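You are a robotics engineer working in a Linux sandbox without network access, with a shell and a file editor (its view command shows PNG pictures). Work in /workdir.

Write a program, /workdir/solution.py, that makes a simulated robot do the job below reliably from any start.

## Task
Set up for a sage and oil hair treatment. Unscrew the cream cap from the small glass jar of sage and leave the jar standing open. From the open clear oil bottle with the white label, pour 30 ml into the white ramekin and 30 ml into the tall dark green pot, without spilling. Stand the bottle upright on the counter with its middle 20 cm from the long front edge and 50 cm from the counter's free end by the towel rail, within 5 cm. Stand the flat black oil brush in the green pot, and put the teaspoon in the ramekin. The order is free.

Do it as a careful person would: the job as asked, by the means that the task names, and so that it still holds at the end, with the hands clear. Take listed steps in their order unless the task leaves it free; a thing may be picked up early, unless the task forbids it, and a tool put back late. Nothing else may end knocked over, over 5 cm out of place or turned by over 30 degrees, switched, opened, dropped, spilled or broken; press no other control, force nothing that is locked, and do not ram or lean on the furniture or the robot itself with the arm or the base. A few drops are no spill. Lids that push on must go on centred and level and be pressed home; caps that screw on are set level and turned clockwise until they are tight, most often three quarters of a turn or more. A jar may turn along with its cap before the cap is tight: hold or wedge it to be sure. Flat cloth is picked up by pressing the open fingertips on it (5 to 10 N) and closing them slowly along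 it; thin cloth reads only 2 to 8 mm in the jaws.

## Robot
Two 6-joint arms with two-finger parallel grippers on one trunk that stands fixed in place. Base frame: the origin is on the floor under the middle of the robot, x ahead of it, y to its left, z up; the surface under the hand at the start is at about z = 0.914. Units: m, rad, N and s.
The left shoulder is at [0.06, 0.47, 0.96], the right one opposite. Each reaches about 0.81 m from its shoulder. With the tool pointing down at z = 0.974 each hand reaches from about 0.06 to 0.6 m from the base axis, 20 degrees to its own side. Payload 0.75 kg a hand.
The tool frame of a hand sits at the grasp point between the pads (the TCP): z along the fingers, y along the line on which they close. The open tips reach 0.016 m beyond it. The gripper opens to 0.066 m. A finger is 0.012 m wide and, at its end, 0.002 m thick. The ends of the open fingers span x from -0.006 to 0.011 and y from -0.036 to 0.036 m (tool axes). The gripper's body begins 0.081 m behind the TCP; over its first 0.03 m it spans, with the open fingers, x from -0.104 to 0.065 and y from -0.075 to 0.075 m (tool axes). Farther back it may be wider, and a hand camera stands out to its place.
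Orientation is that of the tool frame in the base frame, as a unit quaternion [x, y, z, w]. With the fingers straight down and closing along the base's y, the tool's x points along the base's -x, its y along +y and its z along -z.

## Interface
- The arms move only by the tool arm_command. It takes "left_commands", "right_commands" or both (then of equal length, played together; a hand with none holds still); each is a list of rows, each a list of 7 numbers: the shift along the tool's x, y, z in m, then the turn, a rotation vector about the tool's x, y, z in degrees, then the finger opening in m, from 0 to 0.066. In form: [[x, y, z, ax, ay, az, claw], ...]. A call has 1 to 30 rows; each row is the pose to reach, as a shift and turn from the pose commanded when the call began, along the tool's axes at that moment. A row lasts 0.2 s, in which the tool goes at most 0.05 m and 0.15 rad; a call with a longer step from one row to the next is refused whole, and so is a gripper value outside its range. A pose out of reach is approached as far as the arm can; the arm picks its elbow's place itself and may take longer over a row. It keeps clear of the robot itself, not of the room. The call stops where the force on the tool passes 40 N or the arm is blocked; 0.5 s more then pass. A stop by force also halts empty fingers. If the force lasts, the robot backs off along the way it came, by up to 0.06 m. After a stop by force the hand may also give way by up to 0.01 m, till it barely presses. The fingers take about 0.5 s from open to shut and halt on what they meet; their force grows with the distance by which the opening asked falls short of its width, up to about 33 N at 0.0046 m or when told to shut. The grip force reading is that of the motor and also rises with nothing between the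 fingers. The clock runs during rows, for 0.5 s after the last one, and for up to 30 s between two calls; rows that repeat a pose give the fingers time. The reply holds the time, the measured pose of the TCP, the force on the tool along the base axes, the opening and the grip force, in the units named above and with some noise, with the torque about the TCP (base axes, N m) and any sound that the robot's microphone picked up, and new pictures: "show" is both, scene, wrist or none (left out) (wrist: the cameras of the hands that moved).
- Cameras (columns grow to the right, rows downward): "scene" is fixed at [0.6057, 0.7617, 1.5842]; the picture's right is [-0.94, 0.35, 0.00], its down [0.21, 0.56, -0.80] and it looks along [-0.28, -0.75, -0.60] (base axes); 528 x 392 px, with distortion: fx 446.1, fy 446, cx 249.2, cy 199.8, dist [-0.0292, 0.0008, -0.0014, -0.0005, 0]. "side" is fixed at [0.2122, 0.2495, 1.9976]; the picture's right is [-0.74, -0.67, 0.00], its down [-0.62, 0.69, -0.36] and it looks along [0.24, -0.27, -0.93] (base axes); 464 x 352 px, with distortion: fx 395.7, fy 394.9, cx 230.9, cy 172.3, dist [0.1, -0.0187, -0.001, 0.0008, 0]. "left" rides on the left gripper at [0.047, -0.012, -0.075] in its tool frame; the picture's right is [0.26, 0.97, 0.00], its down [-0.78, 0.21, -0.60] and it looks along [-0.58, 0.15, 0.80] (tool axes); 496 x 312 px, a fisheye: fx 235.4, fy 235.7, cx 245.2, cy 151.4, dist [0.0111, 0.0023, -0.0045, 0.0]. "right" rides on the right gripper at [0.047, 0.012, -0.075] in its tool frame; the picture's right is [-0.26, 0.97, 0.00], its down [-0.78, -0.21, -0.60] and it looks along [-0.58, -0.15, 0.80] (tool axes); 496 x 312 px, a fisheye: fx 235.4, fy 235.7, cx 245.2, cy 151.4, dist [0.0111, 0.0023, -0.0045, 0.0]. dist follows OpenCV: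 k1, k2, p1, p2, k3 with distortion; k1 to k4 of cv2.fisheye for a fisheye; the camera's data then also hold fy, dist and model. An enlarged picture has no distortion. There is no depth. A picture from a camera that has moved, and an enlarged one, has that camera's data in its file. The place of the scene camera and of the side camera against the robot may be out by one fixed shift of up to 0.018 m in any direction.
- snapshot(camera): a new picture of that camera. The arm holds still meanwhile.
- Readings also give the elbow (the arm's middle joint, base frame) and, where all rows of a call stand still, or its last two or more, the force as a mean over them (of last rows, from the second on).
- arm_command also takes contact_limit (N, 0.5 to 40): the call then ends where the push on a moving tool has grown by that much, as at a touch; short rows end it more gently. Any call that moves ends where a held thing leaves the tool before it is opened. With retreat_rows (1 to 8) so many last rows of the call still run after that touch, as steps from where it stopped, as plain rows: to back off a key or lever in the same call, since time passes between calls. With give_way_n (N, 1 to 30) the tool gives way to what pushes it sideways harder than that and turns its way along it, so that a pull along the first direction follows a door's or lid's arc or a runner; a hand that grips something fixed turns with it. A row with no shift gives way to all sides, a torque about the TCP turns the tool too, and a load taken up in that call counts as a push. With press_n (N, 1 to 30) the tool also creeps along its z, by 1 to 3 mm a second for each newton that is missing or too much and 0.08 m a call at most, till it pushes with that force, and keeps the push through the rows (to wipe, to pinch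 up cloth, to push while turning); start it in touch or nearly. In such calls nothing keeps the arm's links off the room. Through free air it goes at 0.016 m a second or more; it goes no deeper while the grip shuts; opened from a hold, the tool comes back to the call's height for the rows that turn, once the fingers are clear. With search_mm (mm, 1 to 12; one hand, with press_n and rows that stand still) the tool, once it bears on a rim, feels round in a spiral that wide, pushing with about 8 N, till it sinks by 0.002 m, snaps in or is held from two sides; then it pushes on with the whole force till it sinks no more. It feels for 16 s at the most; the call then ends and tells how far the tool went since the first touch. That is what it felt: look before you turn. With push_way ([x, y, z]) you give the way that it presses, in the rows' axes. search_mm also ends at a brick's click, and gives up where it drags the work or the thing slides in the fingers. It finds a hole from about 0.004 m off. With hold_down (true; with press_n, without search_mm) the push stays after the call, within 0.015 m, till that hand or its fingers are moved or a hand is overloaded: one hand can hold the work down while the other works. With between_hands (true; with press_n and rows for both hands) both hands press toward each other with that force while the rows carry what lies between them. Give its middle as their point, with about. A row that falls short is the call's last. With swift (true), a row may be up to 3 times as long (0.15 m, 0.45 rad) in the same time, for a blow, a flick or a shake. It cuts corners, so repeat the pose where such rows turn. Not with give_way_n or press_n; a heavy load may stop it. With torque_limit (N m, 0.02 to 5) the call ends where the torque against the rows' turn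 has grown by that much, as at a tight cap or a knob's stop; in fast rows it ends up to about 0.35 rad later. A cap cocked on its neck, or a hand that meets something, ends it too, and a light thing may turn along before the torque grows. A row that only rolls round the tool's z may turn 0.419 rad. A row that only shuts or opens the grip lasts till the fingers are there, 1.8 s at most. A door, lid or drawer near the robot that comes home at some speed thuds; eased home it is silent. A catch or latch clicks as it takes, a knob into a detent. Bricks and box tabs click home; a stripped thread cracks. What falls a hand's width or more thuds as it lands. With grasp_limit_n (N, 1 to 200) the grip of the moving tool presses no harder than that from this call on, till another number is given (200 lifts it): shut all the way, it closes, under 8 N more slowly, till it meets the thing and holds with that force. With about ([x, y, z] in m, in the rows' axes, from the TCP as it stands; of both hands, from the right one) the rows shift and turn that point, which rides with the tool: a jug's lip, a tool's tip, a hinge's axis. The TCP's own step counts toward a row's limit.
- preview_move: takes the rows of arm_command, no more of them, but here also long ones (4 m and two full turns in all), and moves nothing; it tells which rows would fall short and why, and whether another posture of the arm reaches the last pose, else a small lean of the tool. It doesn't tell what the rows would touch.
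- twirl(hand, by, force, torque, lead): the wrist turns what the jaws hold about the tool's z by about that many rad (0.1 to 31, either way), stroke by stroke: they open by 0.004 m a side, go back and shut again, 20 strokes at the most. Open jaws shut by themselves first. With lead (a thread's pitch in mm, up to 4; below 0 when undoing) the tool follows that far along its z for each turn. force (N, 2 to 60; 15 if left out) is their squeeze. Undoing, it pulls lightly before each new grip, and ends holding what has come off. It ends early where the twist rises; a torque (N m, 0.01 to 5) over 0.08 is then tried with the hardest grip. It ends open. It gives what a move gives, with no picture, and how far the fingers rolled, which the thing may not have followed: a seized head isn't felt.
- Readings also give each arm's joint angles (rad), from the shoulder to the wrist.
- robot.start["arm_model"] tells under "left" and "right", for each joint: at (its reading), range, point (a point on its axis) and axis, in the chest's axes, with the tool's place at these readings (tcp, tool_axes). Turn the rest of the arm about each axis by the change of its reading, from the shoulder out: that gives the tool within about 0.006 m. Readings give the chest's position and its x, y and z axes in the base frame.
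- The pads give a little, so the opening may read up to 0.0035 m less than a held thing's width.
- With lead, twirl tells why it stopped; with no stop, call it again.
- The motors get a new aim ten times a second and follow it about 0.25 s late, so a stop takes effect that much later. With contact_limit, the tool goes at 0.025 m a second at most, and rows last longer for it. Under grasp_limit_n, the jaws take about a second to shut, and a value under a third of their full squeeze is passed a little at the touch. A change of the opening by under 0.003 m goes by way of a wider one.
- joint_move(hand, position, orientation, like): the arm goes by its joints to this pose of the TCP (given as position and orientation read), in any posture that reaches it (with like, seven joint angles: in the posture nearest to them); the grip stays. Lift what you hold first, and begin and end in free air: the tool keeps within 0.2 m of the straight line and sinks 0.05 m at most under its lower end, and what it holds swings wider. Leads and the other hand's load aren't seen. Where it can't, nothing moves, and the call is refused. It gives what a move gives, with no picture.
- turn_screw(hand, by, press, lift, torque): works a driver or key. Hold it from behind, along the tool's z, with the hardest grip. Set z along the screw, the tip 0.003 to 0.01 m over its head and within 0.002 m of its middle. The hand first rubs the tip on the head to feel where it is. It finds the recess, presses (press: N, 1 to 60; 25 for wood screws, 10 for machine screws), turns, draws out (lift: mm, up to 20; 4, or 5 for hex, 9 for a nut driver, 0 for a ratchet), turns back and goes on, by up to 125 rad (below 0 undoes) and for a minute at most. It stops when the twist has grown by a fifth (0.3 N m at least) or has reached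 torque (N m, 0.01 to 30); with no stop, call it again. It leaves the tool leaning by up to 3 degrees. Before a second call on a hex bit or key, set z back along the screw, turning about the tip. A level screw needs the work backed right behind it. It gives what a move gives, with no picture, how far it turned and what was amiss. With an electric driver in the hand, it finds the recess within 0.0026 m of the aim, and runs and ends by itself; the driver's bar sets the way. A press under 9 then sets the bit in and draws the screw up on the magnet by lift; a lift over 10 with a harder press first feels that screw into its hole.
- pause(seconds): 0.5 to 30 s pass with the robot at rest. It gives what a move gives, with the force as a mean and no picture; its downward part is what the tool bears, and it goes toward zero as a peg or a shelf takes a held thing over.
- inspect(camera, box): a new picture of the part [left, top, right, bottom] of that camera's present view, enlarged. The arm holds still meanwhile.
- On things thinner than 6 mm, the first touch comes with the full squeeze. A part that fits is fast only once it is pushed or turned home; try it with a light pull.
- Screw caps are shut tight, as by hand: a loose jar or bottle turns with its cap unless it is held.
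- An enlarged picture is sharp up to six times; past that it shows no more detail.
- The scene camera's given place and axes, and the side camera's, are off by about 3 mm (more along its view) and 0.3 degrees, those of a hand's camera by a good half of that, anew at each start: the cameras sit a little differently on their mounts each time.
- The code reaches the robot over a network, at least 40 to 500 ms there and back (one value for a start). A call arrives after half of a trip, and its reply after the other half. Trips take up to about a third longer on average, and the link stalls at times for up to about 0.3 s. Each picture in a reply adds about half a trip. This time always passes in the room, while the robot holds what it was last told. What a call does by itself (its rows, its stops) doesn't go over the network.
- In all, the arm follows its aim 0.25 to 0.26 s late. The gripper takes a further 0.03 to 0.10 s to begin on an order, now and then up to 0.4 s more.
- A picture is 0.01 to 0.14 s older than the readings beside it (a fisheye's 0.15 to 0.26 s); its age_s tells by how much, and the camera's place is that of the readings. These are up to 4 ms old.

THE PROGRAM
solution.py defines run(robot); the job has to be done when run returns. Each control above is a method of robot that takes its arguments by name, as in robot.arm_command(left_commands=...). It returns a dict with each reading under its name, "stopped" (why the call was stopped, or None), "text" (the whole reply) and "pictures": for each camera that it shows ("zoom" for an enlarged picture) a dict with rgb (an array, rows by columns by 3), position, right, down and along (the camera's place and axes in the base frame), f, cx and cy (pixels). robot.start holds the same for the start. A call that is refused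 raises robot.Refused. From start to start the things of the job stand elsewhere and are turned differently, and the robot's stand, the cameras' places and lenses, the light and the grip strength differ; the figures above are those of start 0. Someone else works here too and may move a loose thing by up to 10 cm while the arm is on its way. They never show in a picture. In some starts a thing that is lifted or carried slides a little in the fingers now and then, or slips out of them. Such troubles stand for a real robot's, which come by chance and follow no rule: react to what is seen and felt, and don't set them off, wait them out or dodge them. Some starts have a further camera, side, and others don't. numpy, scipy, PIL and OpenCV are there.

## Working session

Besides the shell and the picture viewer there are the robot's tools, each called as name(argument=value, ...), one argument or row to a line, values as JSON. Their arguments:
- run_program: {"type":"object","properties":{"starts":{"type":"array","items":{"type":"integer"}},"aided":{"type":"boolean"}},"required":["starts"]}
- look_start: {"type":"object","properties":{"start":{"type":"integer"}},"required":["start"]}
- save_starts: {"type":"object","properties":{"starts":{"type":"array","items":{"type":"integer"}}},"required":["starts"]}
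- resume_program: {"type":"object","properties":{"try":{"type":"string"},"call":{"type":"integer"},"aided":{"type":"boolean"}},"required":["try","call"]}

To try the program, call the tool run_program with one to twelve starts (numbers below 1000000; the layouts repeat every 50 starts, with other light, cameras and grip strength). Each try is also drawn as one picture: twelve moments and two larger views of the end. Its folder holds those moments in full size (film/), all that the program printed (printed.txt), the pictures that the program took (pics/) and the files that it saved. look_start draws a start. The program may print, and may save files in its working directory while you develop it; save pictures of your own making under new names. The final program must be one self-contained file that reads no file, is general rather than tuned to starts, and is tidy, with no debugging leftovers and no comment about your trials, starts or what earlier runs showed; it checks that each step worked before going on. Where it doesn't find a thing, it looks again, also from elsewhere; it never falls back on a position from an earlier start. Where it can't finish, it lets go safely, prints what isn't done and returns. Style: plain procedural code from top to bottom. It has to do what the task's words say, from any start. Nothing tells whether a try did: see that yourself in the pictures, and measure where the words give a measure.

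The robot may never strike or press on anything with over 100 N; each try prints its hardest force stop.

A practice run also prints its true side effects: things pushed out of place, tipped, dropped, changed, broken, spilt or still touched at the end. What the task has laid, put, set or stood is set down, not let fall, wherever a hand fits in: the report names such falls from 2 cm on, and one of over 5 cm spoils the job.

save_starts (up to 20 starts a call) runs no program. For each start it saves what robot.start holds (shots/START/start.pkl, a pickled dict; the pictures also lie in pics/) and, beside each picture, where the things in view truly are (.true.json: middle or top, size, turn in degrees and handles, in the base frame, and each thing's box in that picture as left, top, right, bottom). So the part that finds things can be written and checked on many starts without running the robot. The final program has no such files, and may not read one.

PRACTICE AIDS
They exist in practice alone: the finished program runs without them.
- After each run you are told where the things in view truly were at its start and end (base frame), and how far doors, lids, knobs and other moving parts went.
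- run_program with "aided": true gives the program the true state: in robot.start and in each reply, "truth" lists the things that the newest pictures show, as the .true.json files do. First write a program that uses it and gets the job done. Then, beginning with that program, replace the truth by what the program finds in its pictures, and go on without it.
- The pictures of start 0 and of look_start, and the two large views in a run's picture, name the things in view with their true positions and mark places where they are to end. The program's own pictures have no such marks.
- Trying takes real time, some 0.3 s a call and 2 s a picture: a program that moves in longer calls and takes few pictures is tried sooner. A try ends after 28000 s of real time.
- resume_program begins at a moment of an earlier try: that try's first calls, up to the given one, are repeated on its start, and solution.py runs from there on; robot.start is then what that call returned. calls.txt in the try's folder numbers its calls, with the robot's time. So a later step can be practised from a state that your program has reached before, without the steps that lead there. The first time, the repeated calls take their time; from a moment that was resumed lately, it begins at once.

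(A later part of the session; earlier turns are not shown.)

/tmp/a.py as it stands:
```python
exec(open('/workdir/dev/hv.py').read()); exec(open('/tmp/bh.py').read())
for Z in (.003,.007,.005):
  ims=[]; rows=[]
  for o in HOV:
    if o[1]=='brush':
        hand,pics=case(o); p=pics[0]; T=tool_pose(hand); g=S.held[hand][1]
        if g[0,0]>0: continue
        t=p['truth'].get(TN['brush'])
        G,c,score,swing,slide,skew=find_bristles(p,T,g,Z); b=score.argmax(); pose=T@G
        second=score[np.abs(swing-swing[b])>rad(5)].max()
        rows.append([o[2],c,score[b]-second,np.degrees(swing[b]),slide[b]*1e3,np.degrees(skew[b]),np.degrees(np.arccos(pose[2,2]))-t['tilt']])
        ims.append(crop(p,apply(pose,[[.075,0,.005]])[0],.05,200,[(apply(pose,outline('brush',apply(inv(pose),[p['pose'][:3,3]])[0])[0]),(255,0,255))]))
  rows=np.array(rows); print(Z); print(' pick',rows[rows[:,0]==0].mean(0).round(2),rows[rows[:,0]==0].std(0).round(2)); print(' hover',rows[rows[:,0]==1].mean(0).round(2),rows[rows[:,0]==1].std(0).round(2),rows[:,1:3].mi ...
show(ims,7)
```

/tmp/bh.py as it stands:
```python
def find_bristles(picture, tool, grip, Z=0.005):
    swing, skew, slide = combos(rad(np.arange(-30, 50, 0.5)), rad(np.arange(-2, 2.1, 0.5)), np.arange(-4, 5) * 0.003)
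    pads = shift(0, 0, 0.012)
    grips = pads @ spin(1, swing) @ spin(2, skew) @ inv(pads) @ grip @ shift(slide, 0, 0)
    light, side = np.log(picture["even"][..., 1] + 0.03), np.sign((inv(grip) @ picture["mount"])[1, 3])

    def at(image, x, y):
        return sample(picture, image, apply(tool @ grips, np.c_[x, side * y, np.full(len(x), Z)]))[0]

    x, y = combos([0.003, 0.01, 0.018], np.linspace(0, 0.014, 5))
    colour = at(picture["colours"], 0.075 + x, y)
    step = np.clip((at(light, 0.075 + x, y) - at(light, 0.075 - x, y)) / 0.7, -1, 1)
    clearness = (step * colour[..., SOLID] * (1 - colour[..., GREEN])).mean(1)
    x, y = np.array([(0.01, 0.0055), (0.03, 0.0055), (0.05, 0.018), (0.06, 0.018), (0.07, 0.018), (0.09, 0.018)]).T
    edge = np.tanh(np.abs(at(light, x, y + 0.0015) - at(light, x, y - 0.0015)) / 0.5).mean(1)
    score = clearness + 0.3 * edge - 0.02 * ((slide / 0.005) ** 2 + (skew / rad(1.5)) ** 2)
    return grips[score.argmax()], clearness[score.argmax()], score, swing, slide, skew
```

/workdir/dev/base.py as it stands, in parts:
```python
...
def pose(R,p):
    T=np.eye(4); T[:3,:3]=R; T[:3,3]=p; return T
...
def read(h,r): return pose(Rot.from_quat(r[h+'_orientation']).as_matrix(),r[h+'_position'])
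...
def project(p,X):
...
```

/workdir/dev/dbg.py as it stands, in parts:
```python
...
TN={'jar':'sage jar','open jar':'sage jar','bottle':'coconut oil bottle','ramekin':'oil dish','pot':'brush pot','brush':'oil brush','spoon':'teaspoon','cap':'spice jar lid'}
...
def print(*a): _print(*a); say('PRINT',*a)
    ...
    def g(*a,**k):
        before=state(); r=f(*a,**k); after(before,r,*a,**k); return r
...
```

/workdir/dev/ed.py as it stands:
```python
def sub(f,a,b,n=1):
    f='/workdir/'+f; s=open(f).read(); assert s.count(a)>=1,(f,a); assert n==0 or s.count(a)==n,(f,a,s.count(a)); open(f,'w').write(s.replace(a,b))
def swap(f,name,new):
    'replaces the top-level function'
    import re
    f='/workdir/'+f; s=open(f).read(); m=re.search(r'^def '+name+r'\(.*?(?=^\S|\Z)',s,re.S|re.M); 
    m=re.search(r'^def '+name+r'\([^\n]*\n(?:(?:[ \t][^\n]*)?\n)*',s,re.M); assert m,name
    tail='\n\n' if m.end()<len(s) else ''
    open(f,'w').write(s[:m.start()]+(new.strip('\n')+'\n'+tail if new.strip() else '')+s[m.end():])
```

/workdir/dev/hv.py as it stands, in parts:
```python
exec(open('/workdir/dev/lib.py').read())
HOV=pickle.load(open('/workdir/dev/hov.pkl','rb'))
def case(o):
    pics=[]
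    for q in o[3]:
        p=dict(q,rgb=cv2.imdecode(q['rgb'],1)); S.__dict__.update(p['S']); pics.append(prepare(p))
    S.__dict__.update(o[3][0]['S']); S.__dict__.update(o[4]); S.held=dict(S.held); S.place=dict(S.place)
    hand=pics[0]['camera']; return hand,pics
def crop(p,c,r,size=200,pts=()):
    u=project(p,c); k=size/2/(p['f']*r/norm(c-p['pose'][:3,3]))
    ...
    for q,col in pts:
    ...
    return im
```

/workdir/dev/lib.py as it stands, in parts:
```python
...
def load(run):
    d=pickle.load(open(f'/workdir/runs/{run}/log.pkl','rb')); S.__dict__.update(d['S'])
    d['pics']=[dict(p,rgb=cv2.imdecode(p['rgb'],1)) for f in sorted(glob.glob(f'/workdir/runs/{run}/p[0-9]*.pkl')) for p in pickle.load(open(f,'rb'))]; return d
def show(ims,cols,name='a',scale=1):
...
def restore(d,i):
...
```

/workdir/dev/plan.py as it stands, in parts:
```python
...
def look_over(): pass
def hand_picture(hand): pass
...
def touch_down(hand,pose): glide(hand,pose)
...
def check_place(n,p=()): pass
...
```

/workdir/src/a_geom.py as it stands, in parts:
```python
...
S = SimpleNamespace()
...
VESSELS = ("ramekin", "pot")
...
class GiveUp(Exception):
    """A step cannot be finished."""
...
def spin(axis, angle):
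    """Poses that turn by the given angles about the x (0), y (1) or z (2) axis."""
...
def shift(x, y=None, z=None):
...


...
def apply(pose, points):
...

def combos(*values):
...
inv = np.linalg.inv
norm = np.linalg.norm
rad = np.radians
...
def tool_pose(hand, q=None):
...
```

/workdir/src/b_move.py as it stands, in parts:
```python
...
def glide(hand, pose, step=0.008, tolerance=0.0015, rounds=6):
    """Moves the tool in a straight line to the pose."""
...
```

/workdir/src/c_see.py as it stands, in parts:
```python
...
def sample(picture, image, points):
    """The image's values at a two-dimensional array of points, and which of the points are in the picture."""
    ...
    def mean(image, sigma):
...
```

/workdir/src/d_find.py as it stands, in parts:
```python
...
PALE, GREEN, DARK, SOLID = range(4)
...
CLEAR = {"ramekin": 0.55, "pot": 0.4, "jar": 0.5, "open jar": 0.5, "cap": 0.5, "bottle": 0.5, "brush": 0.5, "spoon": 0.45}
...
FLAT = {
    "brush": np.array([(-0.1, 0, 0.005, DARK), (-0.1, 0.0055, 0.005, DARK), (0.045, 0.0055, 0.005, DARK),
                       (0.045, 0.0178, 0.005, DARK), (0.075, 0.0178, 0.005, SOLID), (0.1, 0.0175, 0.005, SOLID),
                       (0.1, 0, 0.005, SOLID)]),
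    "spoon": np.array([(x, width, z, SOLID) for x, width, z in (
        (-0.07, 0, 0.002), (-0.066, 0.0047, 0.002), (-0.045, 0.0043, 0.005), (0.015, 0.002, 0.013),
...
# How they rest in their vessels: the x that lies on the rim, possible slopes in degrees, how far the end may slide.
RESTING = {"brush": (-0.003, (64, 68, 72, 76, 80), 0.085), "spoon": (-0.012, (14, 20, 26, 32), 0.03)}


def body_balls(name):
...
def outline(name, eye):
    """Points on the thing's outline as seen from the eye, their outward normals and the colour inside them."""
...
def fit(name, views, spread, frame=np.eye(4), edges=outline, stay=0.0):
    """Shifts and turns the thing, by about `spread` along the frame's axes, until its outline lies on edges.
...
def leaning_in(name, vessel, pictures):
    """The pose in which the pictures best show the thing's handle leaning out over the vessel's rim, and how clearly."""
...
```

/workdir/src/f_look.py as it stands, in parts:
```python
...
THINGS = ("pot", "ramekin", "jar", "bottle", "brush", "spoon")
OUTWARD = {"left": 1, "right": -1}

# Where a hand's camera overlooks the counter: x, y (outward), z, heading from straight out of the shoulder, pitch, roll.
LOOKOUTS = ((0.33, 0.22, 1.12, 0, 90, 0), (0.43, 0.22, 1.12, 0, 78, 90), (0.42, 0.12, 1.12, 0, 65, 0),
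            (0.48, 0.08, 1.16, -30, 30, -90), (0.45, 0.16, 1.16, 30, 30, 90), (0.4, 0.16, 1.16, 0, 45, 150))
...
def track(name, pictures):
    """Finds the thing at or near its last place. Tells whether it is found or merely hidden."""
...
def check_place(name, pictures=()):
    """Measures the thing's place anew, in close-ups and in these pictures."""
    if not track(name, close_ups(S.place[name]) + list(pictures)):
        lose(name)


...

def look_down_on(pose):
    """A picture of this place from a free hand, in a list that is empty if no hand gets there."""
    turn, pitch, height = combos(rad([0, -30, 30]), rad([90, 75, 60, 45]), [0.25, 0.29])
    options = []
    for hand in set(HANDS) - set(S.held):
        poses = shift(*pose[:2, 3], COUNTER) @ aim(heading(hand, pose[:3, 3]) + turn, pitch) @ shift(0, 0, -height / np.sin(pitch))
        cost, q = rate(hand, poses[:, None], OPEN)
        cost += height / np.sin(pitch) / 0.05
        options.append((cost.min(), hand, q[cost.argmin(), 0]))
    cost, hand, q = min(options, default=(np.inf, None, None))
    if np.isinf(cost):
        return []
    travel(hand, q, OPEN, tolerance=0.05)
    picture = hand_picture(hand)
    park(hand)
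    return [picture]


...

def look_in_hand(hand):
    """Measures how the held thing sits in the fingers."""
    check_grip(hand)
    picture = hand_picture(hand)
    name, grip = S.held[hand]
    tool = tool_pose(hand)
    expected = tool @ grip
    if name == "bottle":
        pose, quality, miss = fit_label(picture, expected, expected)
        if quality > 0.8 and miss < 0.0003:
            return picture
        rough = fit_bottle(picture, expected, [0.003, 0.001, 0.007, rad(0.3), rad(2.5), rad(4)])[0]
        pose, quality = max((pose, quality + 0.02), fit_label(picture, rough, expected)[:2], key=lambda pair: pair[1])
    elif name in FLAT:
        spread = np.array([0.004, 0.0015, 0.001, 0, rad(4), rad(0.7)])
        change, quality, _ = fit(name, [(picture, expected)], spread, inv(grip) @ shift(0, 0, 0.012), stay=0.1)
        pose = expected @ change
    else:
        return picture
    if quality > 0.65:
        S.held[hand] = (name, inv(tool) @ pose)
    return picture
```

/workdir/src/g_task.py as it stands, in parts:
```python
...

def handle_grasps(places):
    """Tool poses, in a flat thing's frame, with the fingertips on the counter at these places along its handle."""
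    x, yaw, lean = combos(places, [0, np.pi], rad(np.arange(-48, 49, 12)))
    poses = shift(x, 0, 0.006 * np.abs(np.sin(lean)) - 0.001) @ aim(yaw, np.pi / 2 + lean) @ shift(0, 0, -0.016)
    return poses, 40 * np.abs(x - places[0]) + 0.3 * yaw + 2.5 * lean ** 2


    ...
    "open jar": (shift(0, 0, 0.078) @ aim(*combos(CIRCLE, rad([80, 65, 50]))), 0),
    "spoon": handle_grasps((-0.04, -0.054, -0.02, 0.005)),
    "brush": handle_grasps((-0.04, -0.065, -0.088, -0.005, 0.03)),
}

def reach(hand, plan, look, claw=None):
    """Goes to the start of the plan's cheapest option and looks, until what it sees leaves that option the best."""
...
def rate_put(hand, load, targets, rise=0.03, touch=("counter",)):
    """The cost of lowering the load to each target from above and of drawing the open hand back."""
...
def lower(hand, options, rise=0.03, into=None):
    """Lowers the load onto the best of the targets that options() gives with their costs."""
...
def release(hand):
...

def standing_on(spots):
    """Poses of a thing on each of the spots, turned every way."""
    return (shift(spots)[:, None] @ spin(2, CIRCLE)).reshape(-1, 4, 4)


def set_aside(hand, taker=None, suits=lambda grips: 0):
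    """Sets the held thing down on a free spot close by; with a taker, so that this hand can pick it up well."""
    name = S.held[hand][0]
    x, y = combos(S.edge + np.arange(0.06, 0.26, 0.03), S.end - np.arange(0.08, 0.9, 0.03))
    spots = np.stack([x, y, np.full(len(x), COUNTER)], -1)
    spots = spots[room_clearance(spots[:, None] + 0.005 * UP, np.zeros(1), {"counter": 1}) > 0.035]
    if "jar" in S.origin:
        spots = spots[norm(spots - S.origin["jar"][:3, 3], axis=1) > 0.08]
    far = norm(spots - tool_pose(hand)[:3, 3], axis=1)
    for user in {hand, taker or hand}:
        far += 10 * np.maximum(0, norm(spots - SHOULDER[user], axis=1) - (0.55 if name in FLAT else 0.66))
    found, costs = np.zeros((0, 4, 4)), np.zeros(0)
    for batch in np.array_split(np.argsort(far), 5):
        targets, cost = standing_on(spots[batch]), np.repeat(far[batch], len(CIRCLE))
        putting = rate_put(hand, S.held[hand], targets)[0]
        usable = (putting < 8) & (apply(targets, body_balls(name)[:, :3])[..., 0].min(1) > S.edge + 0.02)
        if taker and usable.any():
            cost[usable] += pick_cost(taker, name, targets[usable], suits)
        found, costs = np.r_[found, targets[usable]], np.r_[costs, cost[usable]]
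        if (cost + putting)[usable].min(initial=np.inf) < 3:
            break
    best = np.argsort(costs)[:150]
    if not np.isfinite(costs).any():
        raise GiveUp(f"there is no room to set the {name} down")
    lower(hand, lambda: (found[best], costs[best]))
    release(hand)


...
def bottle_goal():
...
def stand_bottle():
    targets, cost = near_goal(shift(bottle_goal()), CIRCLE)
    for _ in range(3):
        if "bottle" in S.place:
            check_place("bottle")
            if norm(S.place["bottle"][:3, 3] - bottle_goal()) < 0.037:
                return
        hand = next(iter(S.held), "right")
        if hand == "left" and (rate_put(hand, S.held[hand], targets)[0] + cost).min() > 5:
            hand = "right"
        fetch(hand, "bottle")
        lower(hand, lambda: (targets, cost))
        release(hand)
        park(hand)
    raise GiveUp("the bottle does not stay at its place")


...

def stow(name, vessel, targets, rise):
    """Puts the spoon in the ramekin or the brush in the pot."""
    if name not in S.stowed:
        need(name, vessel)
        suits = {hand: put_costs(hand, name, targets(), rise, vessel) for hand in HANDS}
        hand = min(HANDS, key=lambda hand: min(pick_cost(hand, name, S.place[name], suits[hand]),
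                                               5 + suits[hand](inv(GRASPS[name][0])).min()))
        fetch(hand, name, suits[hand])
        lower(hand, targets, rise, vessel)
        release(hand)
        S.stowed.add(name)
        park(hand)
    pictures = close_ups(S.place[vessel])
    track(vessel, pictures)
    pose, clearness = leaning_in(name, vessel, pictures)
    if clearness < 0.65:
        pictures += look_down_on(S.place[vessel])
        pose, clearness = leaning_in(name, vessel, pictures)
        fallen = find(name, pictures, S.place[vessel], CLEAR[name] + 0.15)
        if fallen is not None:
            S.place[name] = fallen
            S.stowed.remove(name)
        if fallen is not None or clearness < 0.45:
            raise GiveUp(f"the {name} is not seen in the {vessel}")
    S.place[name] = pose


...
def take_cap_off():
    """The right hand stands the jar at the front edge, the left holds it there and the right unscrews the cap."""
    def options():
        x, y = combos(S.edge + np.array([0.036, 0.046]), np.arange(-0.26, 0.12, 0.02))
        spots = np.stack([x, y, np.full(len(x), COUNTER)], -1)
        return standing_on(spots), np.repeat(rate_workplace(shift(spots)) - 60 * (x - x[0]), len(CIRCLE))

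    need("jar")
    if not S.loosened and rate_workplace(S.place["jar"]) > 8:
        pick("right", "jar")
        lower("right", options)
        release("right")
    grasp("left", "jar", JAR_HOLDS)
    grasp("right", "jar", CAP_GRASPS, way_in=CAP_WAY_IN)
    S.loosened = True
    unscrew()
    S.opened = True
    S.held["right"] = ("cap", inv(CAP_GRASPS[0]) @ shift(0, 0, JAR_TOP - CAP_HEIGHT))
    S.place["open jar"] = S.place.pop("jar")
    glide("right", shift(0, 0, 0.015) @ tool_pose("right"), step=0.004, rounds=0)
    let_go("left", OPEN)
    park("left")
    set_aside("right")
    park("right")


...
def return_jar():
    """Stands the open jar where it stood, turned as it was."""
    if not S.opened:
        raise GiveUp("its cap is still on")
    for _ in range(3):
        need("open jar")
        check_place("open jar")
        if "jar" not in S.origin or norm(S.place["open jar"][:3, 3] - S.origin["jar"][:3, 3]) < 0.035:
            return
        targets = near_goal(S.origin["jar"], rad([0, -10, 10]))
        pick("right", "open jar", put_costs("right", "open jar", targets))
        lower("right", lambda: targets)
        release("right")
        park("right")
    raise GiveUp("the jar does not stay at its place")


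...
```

View /workdir/v/a.png

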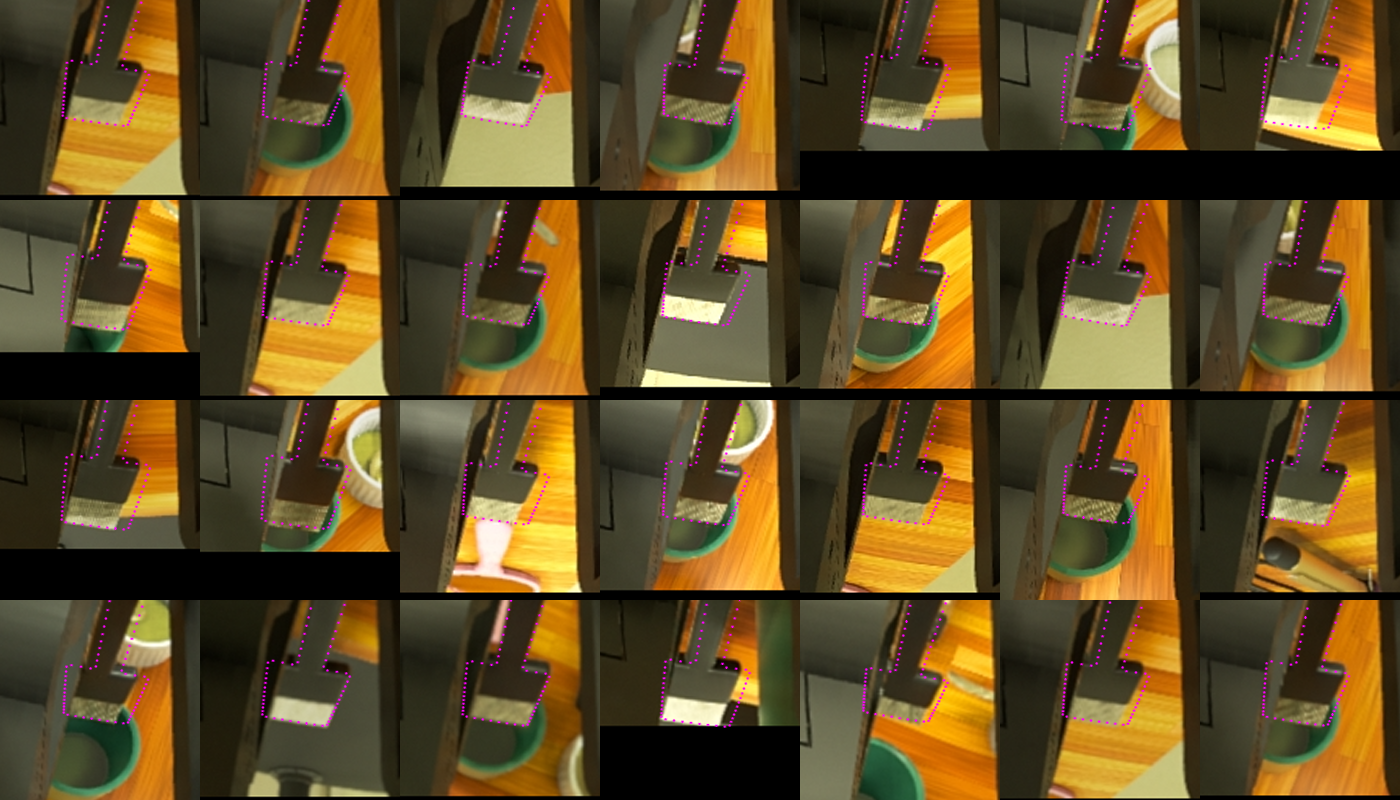

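```bash
cd /workdir && sed -i 's/np.sign((inv(grip) @ picture\["mount"\])/-np.sign((inv(grip) @ picture["mount"])/' /tmp/bh.py && sed -i 's/for Z in (.003,.007,.005)/for Z in (.005,)/' /tmp/a.py && python3 /tmp/a.py
cat > /tmp/b.py <<'EOF'
exec(open('/workdir/dev/hv.py').read())
ims=[]
for o in HOV:
    if o[1]=='spoon' and o[2]:
        hand,pics=case(o); p=pics[0]; g=S.held[hand][1]; T=tool_pose(hand); pose=T@g; c=apply(pose,[[.04,0,.005]])[0]; t=p['truth'][TN['spoon']]
        print(o[0],'x %.0f'%(inv(g)[0,3]*1e3),'fwd',g[0,0]<0,'tilt %.0f/%s'%(np.degrees(np.arccos(pose[2,2])),t['tilt']),((apply(pose,[[0,0,.007]])[0]-t['centre'])@T[:3,:3]*1e3).round())
        row=[crop(p,c,.06,165,[(apply(pose,outline('spoon',apply(inv(pose),[p['pose'][:3,3]])[0])[0])[::2],(255,0,255))]) for p in pics]
        row+= [np.zeros_like(row[0])]*(3-len(row))
        cv2.putText(row[0],o[0][1:3]+'_'+o[0][9:],(2,12),0,.45,(255,255,255)); ims+=row
show(ims,9,'b')
EOF
python3 /tmp/b.py
```

```text
0.005
 pick [ 0.    1.    0.44 -0.5   0.    0.75  0.63] [0.   0.01 0.19 0.93 2.27 0.67 0.46]
 hover [1.   1.   0.49 2.11 0.21 0.04 0.69] [0.   0.01 0.23 5.52 0.77 0.58 0.75] [0.9754 0.123 ]
012_start16 x -34 fwd True tilt 46/52 [ 5. -6. -1.]
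012_start26 x -38 fwd True tilt 35/29 [-13.  -4.  -0.]
012_start39 x -40 fwd True tilt 59/63 [ 5.  2. -3.]
012_start48 x -32 fwd True tilt 36/36 [-2. -6. -3.]
012_start5 x -38 fwd True tilt 47/47 [-4.  4. -4.]
014_start26 x -33 fwd True tilt 30/23 [ -8. -10.   7.]
014_start33 x -36 fwd True tilt 47/49 [-3.  1. -5.]
014_start39 x 10 fwd False tilt 47/42 [1. 0. 1.]
014_start43 x -33 fwd True tilt 30/31 [5. 4. 4.]
014_start48 x -30 fwd True tilt 35/36 [-2. -7. -4.]
014_start7 x -27 fwd True tilt 35/35 [ 1.  2. -1.]
015_start24 x -40 fwd True tilt 36/34 [-3. -2.  4.]
015_start25 x -45 fwd True tilt 47/48 [ 1.  1. -1.]
015_start27 x -40 fwd True tilt 60/65 [ 2.  3. -1.]
015_start28 x -39 fwd True tilt 47/50 [ 1. -4.  2.]
015_start33 x -47 fwd True tilt 46/50 [-1.  1. -7.]
015_start39 x -32 fwd True tilt 0/22 [-0.  1.  9.]
015_start39 x -42 fwd False tilt 59/51 [ 2.  2. -1.]
```

View /workdir/v/b.png

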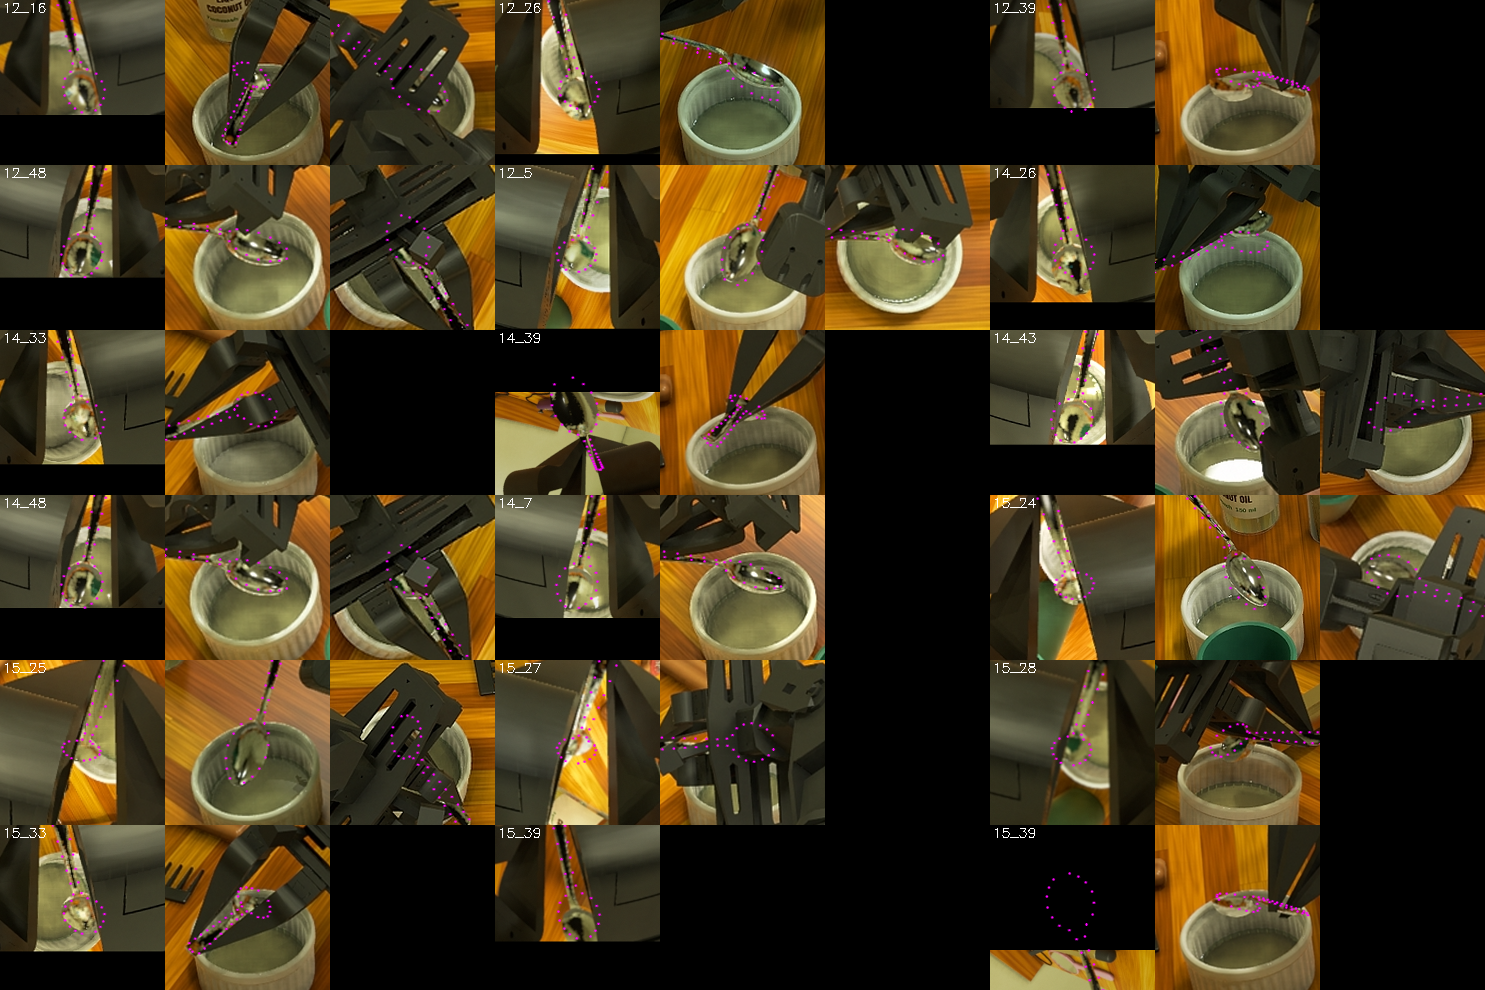

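```bash
cd /workdir && rm -rf dev/src_bak6 && cp -r src dev/src_bak6 && cat > /tmp/e.py <<'EOF'
exec(open('/workdir/dev/ed.py').read())
sub('src/f_look.py','def look_in_hand(hand):','''def see_bristles(hand, picture):
    """Finds how the held brush has swung and slid, by the step from its dark head to its pale bristles.

    Tells whether they show.
    """
    def at(image, x, y):
        return sample(picture, image, apply(tool_pose(hand) @ grips, np.c_[x, open_side * y, np.full(len(x), 0.005)]))[0]

    grip, light = S.held[hand][1], np.log(picture["even"][..., 1] + 0.03)
    open_side = -np.sign((inv(grip) @ picture["mount"])[1, 3])
    swing, skew, slide = combos(rad(np.arange(-30, 60, 0.5)), rad(np.arange(-2, 2.1, 0.5)), np.arange(-4, 5) * 0.003)
    grips = PADS @ spin(1, swing) @ spin(2, skew) @ inv(PADS) @ grip @ shift(slide, 0, 0)
    x, y = combos([0.003, 0.01, 0.018], np.linspace(0, 0.014, 5))
    colour = at(picture["colours"], BRISTLES_START + x, y)
    step = np.clip((at(light, BRISTLES_START + x, y) - at(light, BRISTLES_START - x, y)) / 0.7, -1, 1)
    clearness = (step * colour[..., SOLID] * (1 - colour[..., GREEN])).mean(1)
    x, y = np.array([(0.01, 0.0055), (0.03, 0.0055), (0.05, 0.018), (0.06, 0.018), (0.07, 0.018), (0.09, 0.018)]).T
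    side = np.tanh(np.abs(at(light, x, y + 0.0015) - at(light, x, y - 0.0015)) / 0.5).mean(1)
    best = (clearness + 0.3 * side - 0.02 * ((slide / 0.005) ** 2 + (skew / rad(1.5)) ** 2) - 0.15 * np.abs(swing)).argmax()
    if clearness[best] > 0.6:
        S.held[hand] = ("brush", grips[best])
    return clearness[best] > 0.6


def look_in_hand(hand):''')
sub('src/f_look.py','''    elif name in FLAT:
        spread = np.array([0.004, 0.0015, 0.001, 0, rad(4), rad(0.7)])
        change, quality, _ = fit(name, [(picture, expected)], spread, inv(grip) @ shift(0, 0, 0.012), stay=0.1)
        pose = expected @ change
    else:
        return picture
''','''    elif name == "spoon":
        spread = np.array([0.004, 0.0015, 0.001, 0, rad(4), rad(0.7)])
        change, quality, _ = fit(name, [(picture, expected)], spread, inv(grip) @ PADS, stay=0.1)
        pose = expected @ change
    else:
        if name == "brush":
            see_bristles(hand, picture)
        return picture
''')
sub('src/f_look.py','OUTWARD = {"left": 1, "right": -1}\n','OUTWARD = {"left": 1, "right": -1}\nPADS = shift(0, 0, 0.012)\nBRISTLES_START, BRUSH_END = 0.075, 0.1\n')
EOF
python3 /tmp/e.py; cat > /tmp/a.py <<'EOF'
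exec(open('/workdir/dev/lib.py').read())
for run in sorted(os.listdir('/workdir/runs')):
    if run[:3]<'012' or not os.path.exists(f'/workdir/runs/{run}/log.pkl'): continue
    d=load(run); P=d['pics']; k=0
    while k<len(P):
        p=P[k]
        if p['why'][-4:-2] and 'stow' in p['why'] and 'close_ups' in p['why'][:4] and p['why'][p['why'].index('close_ups')+1]=='stow':
            grp=[k]
            while grp[-1]+1<len(P) and 'stow' in P[grp[-1]+1]['why'] and (P[grp[-1]+1]['camera']=='side' and 'close_ups' in P[grp[-1]+1]['why'] or 'look_down_on' in P[grp[-1]+1]['why']): grp.append(grp[-1]+1)
            pics=[restore(d,i) for i in grp]; S.place=dict(S.place)
            u={v:np.abs(project(p,S.place[v][:3,3])/p['rgb'].shape[1::-1]-.5).max() for v in VESSELS}; v=min(u,key=u.get); n={'pot':'brush','ramekin':'spoon'}[v]
            if len(grp)==1 or pics[-1]['camera']=='side': track(v,pics)
            print(run,n,grp,[q['camera'] for q in pics],['%.2f'%leaning_in(n,v,pics[:j+1])[1] for j in range(len(pics))])
            k=grp[-1]
        k+=1
EOF
python3 /tmp/a.py
```

```text
012_start16 spoon [89, 90] ['scene', 'side'] ['0.94', '0.92']
012_start16 brush [140, 141] ['scene', 'side'] ['0.99', '0.95']
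012_start16 spoon [144, 145] ['scene', 'side'] ['0.95', '0.92']
012_start16 brush [150, 151] ['scene', 'side'] ['0.99', '0.95']
012_start26 spoon [86] ['scene'] ['1.00']
012_start39 spoon [80] ['scene'] ['0.74']
012_start39 brush [116] ['scene'] ['0.94']
012_start39 spoon [124] ['scene'] ['0.74']
012_start39 brush [127] ['scene'] ['0.93']
012_start48 spoon [79, 80] ['scene', 'side'] ['0.98', '0.97']
012_start48 brush [127, 128] ['scene', 'side'] ['0.98', '0.70']
012_start48 spoon [131, 132] ['scene', 'side'] ['0.98', '0.97']
012_start48 brush [137, 138] ['scene', 'side'] ['0.98', '0.71']
012_start5 spoon [85, 86] ['scene', 'side'] ['0.93', '0.88']
012_start5 brush [135, 136] ['scene', 'side'] ['0.98', '0.94']
012_start5 spoon [139, 140] ['scene', 'side'] ['0.93', '0.88']
012_start5 brush [145, 146] ['scene', 'side'] ['0.98', '0.94']
012_start7 brush [112] ['scene'] ['0.97']
012_start7 brush [123] ['scene'] ['0.97']
014_start26 spoon [63] ['scene'] ['0.96']
014_start26 brush [99] ['scene'] ['0.79']
014_start26 spoon [101] ['scene'] ['0.95']
014_start26 brush [104] ['scene'] ['0.79']
014_start33 spoon [35] ['scene'] ['0.91']
014_start33 brush [71] ['scene'] ['0.98']
014_start33 spoon [106] ['scene'] ['0.91']
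014_start33 brush [109] ['scene'] ['0.98']
014_start39 spoon [85] ['scene'] ['0.71']
014_start39 brush [139] ['scene'] ['0.89']
014_start39 brush [147] ['scene'] ['0.89']
014_start43 spoon [86, 87] ['scene', 'side'] ['0.95', '0.94']
014_start43 brush [143, 144] ['scene', 'side'] ['0.99', '0.92']
014_start43 spoon [147, 148] ['scene', 'side'] ['0.95', '0.94']
014_start43 brush [153, 154] ['scene', 'side'] ['0.99', '0.92']
014_start48 spoon [101, 102] ['scene', 'side'] ['0.97', '0.95']
014_start48 brush [156, 157] ['scene', 'side'] ['0.98', '0.72']
014_start48 spoon [160, 161] ['scene', 'side'] ['0.96', '0.96']
014_start48 brush [166, 167] ['scene', 'side'] ['0.98', '0.72']
014_start7 spoon [81] ['scene'] ['0.95']
014_start7 brush [122] ['scene'] ['0.95']
014_start7 spoon [124] ['scene'] ['0.94']
014_start7 brush [127] ['scene'] ['0.95']
015_start24 spoon [102, 103] ['scene', 'side'] ['0.99', '0.94']
015_start24 brush [159, 160] ['scene', 'side'] ['0.96', '0.92']
015_start24 spoon [163, 164] ['scene', 'side'] ['0.98', '0.93']
015_start24 brush [169, 170] ['scene', 'side'] ['0.97', '0.93']
015_start25 spoon [73, 74] ['scene', 'side'] ['0.86', '0.82']
015_start25 brush [128, 129] ['scene', 'side'] ['0.99', '0.96']
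015_start25 spoon [132, 133] ['scene', 'side'] ['0.86', '0.82']
015_start25 brush [138, 139] ['scene', 'side'] ['0.99', '0.96']
015_start27 spoon [78] ['scene'] ['0.96']
015_start27 brush [116, 117] ['scene', 'left'] ['0.61', '0.54']
015_start27 spoon [119] ['scene'] ['0.67']
015_start27 brush [122, 123] ['scene', 'left'] ['0.60', '0.52']
015_start28 spoon [113] ['scene'] ['0.71']
015_start28 brush [165] ['scene'] ['0.91']
015_start28 spoon [178] ['scene'] ['0.74']
015_start28 brush [181] ['scene'] ['0.91']
015_start33 spoon [72] ['scene'] ['0.74']
015_start33 brush [128] ['scene'] ['0.68']
015_start33 spoon [130] ['scene'] ['0.82']
015_start33 brush [133] ['scene'] ['0.66']
015_start39 spoon [105] ['scene'] ['0.70']
015_start39 brush [148] ['scene'] ['0.96']
015_start39 spoon [150] ['scene'] ['0.70']
015_start39 brush [153] ['scene'] ['0.97']
```

```bash
cd /workdir && cat > /tmp/e.py <<'EOF'
exec(open('/workdir/dev/ed.py').read())
swap('src/g_task.py','lower','''
def hover(hand, options, rise=0.03, into=None):
    """Brings the load over the best of the targets that options() gives with their costs. Gives the tool's pose for it."""
    def plan():
        targets, extra = options()
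        cost, q = rate_put(hand, S.held[hand], targets, rise, ("counter", into))
        return cost + extra, q

    def look():
        picture = look_in_hand(hand)
        if into is None:
            look_over()
        else:
            check_place(into, [picture])

    best, _ = reach(hand, plan, look)
    target = options()[0][best] @ inv(S.held[hand][1])
    glide(hand, shift(0, 0, rise) @ target)
    return target
''')
sub('src/g_task.py','''def standing_on(spots):''','''def put_down(hand, options):
    touch_down(hand, hover(hand, options))
    release(hand)


def standing_on(spots):''')
sub('src/g_task.py','''    lower(hand, lambda: (found[best], costs[best]))
    release(hand)
''','''    put_down(hand, lambda: (found[best], costs[best]))
''')
sub('src/g_task.py','''        lower(hand, lambda: (targets, cost))
        release(hand)
''','''        put_down(hand, lambda: (targets, cost))
''')
sub('src/g_task.py','''        lower("right", options)
        release("right")
''','''        put_down("right", options)
''')
sub('src/g_task.py','''        lower("right", lambda: targets)
        release("right")
''','''        put_down("right", lambda: targets)
''')
sub('src/g_task.py','''        lower(hand, targets, rise, vessel)
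        release(hand)
''','''        put_into(hand, vessel, targets, rise)
''')
sub('src/g_task.py','''def stow(name, vessel, targets, rise):''','''def enters_pot(hand, pose):
    """Tells whether the brush's bristles are seen over the pot's opening, and again inside it after a first dip."""
    for dip in (0.0, 0.035):
        glide(hand, shift(0, 0, -dip) @ pose, step=0.006, tolerance=0.003)
        seen = see_bristles(hand, hand_picture(hand))
        end = apply(tool_pose(hand) @ S.held[hand][1], [(BRUSH_END, 0, 0.005)])[0]
        if not seen or norm((end - S.place["pot"][:3, 3])[:2]) > 0.016 + 0.2 * dip:
            glide(hand, pose, tolerance=0.005)
            return False
    return True


def put_into(hand, vessel, targets, rise):
    for _ in range(3):
        target = hover(hand, targets, rise, vessel)
        if vessel != "pot" or enters_pot(hand, shift(0, 0, rise) @ target):
            break
    else:
        raise GiveUp("the brush does not find the pot's opening")
    glide(hand, shift(0, 0, 0.012) @ target, rounds=3)
    glide(hand, target, step=0.004, rounds=0)
    pressed = tool_pose(hand)[2, 3] - target[2, 3] - 0.003
    if pressed > 0.002:
        glide(hand, shift(0, 0, pressed) @ tool_pose(hand), rounds=0)
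    release(hand)


def stow(name, vessel, targets, rise):''')
sub('src/g_task.py','if clearness < 0.65:','if clearness < CLEAR[vessel, name] + 0.18:')
sub('src/g_task.py','or clearness < 0.45:','or clearness < CLEAR[vessel, name]:')
sub('src/g_task.py','CLEAR[vessel, name]','LEANING_CLEAR[name]',0)
sub('src/d_find.py','''"spoon": (-0.012, (14, 20, 26, 32), 0.03)}
''','''"spoon": (-0.012, (14, 20, 26, 32), 0.03)}
LEANING_CLEAR = {"brush": 0.6, "spoon": 0.45}
''')
sub('src/g_task.py','''def handle_grasps(places):
    """Tool poses, in a flat thing's frame, with the fingertips on the counter at these places along its handle."""
    x, yaw, lean = combos(places, [0, np.pi], rad(np.arange(-48, 49, 12)))
''','''def handle_grasps(places, yaws, leans):
    """Tool poses, in a flat thing's frame, with the fingertips on the counter at these places along its handle."""
    x, yaw, lean = combos(places, rad(yaws), rad(leans))
''')
sub('src/g_task.py','''    "spoon": handle_grasps((-0.04, -0.054, -0.02, 0.005)),
    "brush": handle_grasps((-0.04, -0.065, -0.088, -0.005, 0.03)),
''','''    "spoon": handle_grasps((-0.04, -0.054, -0.02, 0.005), (0, 180), range(-48, 49, 12)),
    "brush": handle_grasps((-0.04, -0.065, -0.088, -0.005, 0.03), (0, 180), range(-48, 49, 12)),
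''')
EOF
python3 /tmp/e.py; grep -n "lower" src/*.py dev/plan.py dev/dbg.py; cat dev/plan.py
```

```text
src/g_task.py:96:    """The cost of lowering the load to each target from above and of drawing the open hand back."""
dev/plan.py:62:    if who=='lower': who=sys._getframe(2).f_code.co_name
# kinematic dry run of the task layer with perfect perception: python3 dev/plan.py first last [verbose]
exec(open('/workdir/dev/lib.py').read())
import time,io,contextlib,traceback
class Fake:
    class Refused(Exception): pass
    def __init__(s):
        s.start=pickle.load(open('/workdir/shots/0/start.pkl','rb'))
        s.r={k:v for k,v in s.start.items() if k not in('pictures','arm_model')}; s.r['text']=''; s.calls=0; s.width=.04
        s.q={h:np.array(s.r[h+'_joint angles'])[[0,1,3,4,5,6]]*JOINT_SIGN[h] for h in HANDS}
    def arm_command(s,**kw):
        s.calls+=1
        for h in HANDS:
            rows=kw.get(h+'_commands')
            if not rows: continue
            assert len(rows)<=30
            T0=links(SHOULDER[h],s.q[h])[2]; P=T0
            for row in rows:
                T=T0@twist(np.r_[row[:3],np.radians(row[3:6])]); d=untwist(inv(P)@T); P=T
                assert norm(d[:3])<=.05 and norm(d[3:])<=.15,d
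                s.q[h]=nearest(solve_links(SHOULDER[h],T),s.q[h]); assert not np.isnan(s.q[h]).any()
            s.r=dict(s.r); q=s.q[h]*JOINT_SIGN[h]; s.r[h+'_joint angles']=[q[0],q[1],0,*q[2:]]; s.r[h+'_position']=T[:3,3]; s.r[h+'_orientation']=Rotation.from_matrix(T[:3,:3]).as_quat()
            s.r[h+'_finger_gap']=rows[-1][6] or s.width; s.r['clock']+=.2*len(rows)+.5
        return s.r
    def pause(s,seconds): s.r['clock']+=seconds; return s.r
    def twirl(s,**kw): s.r['clock']+=20; return s.r
DEAD_BAND=DEAD_BAND*1e-9
def sag(q): return np.zeros(6)
def survey():
    S.edge,S.end=L['edge'],L['end']
    for k,(x,y,yaw) in L['place'].items(): S.place[k]=shift(x,y,COUNTER)@spin(2,yaw*(k!='bottle'))
    if n>=50:
        rng=np.random.default_rng(n+1000); S.edge+=rng.normal(-.005,.004); S.end+=rng.normal(-.004,.002); d=np.r_[rng.normal(0,.004,2),0]
        for k in S.place: S.place[k]=shift(d+np.r_[rng.normal(0,.002,2),0])@S.place[k]
        for h in HANDS: S.error[h]=np.r_[rng.normal(0,1,6)*rad([.5,.5,.3,1.5,1.5,2]),rng.normal(0,.002,3)]
    if n>=100:
        k=THINGS[rng.integers(6)]; old=S.place.pop(k)
        for _ in range(200):
            a,r=rng.uniform(0,6.28),rng.uniform(.03,.1); new=shift(r*np.cos(a),r*np.sin(a),0)@old; b=placed_balls(k,new)
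            if room_clearance(b[:,:3],b[:,3],{'counter':1})>.008 and (b[:,0]-b[:,3]).min()>S.edge and (b[:,1]+b[:,3]).max()<S.end and (b[:,0]+b[:,3]).max()<S.edge+.3: break
        else: new=old
        S.place[k]=new; EV.append(f'[{k} {((new-old)[:2,3]*1000).round()}]')
def look_at(name,hand):
    S.robot.width=WIDTH[name]-.002
    if name=='bottle' and not S.label_known: S.label_known=True; S.place[name]=S.place[name]@spin(2,YAW)
def look_in_hand(hand): pass
def look_over(): pass
def hand_picture(hand): pass
def close_ups(pose): return []
def track(name,p): return True
def read_oil(hand,p,least,most):
    left=120 if S.oil is None else (least+most)/2 if S.filling else S.oil
    if S.filling: S.poured[S.filling]+=S.oil-left
    S.oil,S.filling=left,None
def touch_down(hand,pose): glide(hand,pose)
def leaning_in(name,v,p): return S.place[name],1
def check_place(n,p=()): pass
_reach=reach
def reach(hand,plan,look,claw=None):
    n=[0]
    def lk(): n[0]+=1; look()
    b,q=_reach(hand,plan,lk,claw); who=sys._getframe(1).f_code.co_name
    if who=='lower': who=sys._getframe(2).f_code.co_name
    if who=='grasp': who='g_'+sys._getframe(1).f_locals['name']
    if n[0]: EV.append(f"{hand[0].upper()}{who[:9]}:{plan()[0][b]:.1f}"+'*'*(n[0]-1)); 
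    if VERB: print(hand,who,np.degrees(q[[0,-1]]).round())
    return b,q
VERB=len(sys.argv)>3
for n in range(int(sys.argv[1]),int(sys.argv[2])+1):
    L=layouts()[n%50]; YAW=np.random.default_rng(n).uniform(0,6.28) if n>=50 else L['place']['bottle'][2]; EV=[]; t0=time.time(); out=io.StringIO(); vars(S).clear(); R=Fake()
    try:
        with contextlib.redirect_stdout(sys.stdout if VERB else out): run(R)
    except Exception: EV.append(traceback.format_exc()[-500:])
    print(n,f"{R.r['clock']:.0f}s {time.time()-t0:.0f}c",' '.join(EV),' '.join(dict.fromkeys(out.getvalue().split('\n')))[:300],flush=True)
```

```bash
cd /workdir && cat > /tmp/a.py <<'EOF'
exec(open('/workdir/dev/hv.py').read())
hand,pics=case([o for o in HOV if o[1]=='brush'][2]); p=dict(pics[0],pose=pics[0]['mount'])
for x in (-.088,-.065,-.04,-.005,.03):
    row=[]
    for lean in range(-48,49,12):
        g=inv(handle_grasps([x],[0],[lean])[0][0]); u=project(p,apply(g,[(.075,0,.005),(.095,0,.005)]))
        row.append('%4d:%3.0f-%3.0f'%(lean,u[0,1],u[1,1]))
    print(x,*row)
EOF
python3 /tmp/a.py
```

```text
-0.088  -48:151-152  -36:181-184  -24:212-216  -12:245-250    0:278-285   12:309-318   24:343-354   36:378-392   48:416-432
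-0.065  -48:149-150  -36:178-181  -24:207-212  -12:237-244    0:268-276   12:297-308   24:327-341   36:359-376   48:393-414
-0.04  -48:146-148  -36:173-177  -24:200-206  -12:227-235    0:255-266   12:280-294   24:306-324   36:333-355   48:361-388
-0.005  -48:142-145  -36:164-170  -24:186-195  -12:209-220    0:231-246   12:249-268   24:267-291   36:284-314   48:300-337
0.03  -48:135-139  -36:151-159  -24:167-179  -12:182-198    0:196-217   12:205-232   24:212-246   36:218-258   48:221-268
```

```bash
cd /workdir && python3 - <<'EOF'
exec(open('/workdir/dev/ed.py').read())
sub('dev/plan.py',"if who=='lower': who=sys._getframe(2).f_code.co_name","if who=='hover': who=sys._getframe(3).f_code.co_name")
sub('dev/plan.py',"def check_place(n,p=()): pass\n","""def check_place(n,p=()): pass
def see_bristles(h,p): return True
if os.environ.get('ONLY'):
    _att=attempt
    def attempt(text,step,*a,**k):
        if text.startswith('stand the bottle'): S.place['bottle']=shift(bottle_goal())
        return _att(text,step,*a,**k) if os.environ['ONLY'] in text or 'survey' in text else True
""")
sub('src/g_task.py','''handle_grasps((-0.04, -0.065, -0.088, -0.005, 0.03), (0, 180), range(-48, 49, 12))''','''handle_grasps((-0.04, -0.062, -0.005, 0.03), (0,), (-24, -12, 0, 12))''')
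EOF
(ONLY=brush python3 dev/plan.py 0 24 > v/o1.txt 2>&1 &  ONLY=brush python3 dev/plan.py 25 49 > v/o2.txt 2>&1; wait); cat v/o1.txt v/o2.txt | cut -c1-170
```

```text
0 33s 2c Lg_brush:0.1 Lstow:0.0 All done. 
1 38s 3c Lg_brush:0.9 Lstow:0.2 All done. 
2 35s 2c Lg_brush:0.3 Lstow:0.0 All done. 
3 33s 2c Lg_brush:0.2 Lstow:0.0 All done. 
4 33s 2c Lg_brush:0.2 Lstow:0.0 All done. 
5 3s 6c  While trying to stand the brush in the pot: the right hand has no room or reach. Not done: stand the brush in the pot. 
6 50s 4c Lg_brush:2.3 Lset_aside:0.4 Lg_brush:0.2 Lstow:0.0 All done. 
7 41s 2c Lg_brush:0.9 Lstow:0.2 All done. 
8 36s 2c Lg_brush:0.2 Lstow:0.0 All done. 
9 33s 2c Lg_brush:0.2 Lstow:0.0 All done. 
10 34s 2c Lg_brush:0.2 Lstow:0.0 All done. 
11 39s 1c Lg_brush:1.4 Lstow:0.7 All done. 
12 36s 2c Lg_brush:0.2 Lstow:0.0 All done. 
13 37s 2c Lg_brush:0.3 Lstow:0.0 All done. 
14 36s 2c Lg_brush:1.7 Lstow:0.0 All done. 
15 33s 2c Lg_brush:0.3 Lstow:0.0 All done. 
16 50s 4c Lg_brush:4.8 Lset_aside:0.4 Lg_brush:0.2 Lstow:0.0 All done. 
17 37s 2c Lg_brush:0.2 Lstow:0.0 All done. 
18 33s 2c Lg_brush:0.2 Lstow:0.0 All done. 
19 34s 2c Lg_brush:0.7 Lstow:0.0 All done. 
20 34s 2c Lg_brush:0.1 Lstow:0.0 All done. 
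21 33s 2c Lg_brush:2.4 Lstow:0.2 All done. 
22 34s 2c Lg_brush:0.2 Lstow:0.0 All done. 
23 33s 2c Lg_brush:0.2 Lstow:0.0 All done. 
24 34s 2c Lg_brush:0.2 Lstow:0.0 All done. 
25 33s 2c Lg_brush:0.2 Lstow:0.0 All done. 
26 49s 4c Lg_brush:3.7 Lset_aside:0.5 Lg_brush:0.5 Lstow:0.1 All done. 
27 37s 3c Lg_brush:0.2 Lstow:0.0 All done. 
28 36s 2c Lg_brush:0.1 Lstow:0.0 All done. 
29 33s 2c Lg_brush:0.5 Lstow:0.2 All done. 
30 33s 2c Lg_brush:0.2 Lstow:0.0 All done. 
31 36s 2c Lg_brush:0.2 Lstow:0.0 All done. 
32 3s 4c  While trying to stand the brush in the pot: the right hand has no room or reach. Not done: stand the brush in the pot. 
33 36s 2c Lg_brush:0.6 Lstow:0.2 All done. 
34 36s 2c Lg_brush:0.2 Lstow:0.0 All done. 
35 35s 2c Lg_brush:0.4 Lstow:0.0 All done. 
36 33s 2c Lg_brush:0.3 Lstow:0.0 All done. 
37 38s 2c Lg_brush:0.5 Lstow:0.0 All done. 
38 33s 2c Lg_brush:0.4 Lstow:0.0 All done. 
39 34s 2c Lg_brush:0.2 Lstow:0.0 All done. 
40 38s 2c Lg_brush:6.0 Lstow:0.0 All done. 
41 38s 2c Lg_brush:3.4 Lstow:0.0 All done. 
42 33s 2c Lg_brush:0.2 Lstow:0.0 All done. 
43 40s 2c Lg_brush:0.2 Lstow:0.1 All done. 
44 33s 2c Lg_brush:0.2 Lstow:0.0 All done. 
45 36s 2c Lg_brush:0.2 Lstow:0.0 All done. 
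46 34s 2c Lg_brush:0.2 Lstow:0.0 All done. 
47 36s 2c Lg_brush:0.1 Lstow:0.0 All done. 
48 33s 2c Lg_brush:0.1 Lstow:0.0 All done. 
49 34s 2c Lg_brush:0.2 Lstow:0.0 All done. 
```

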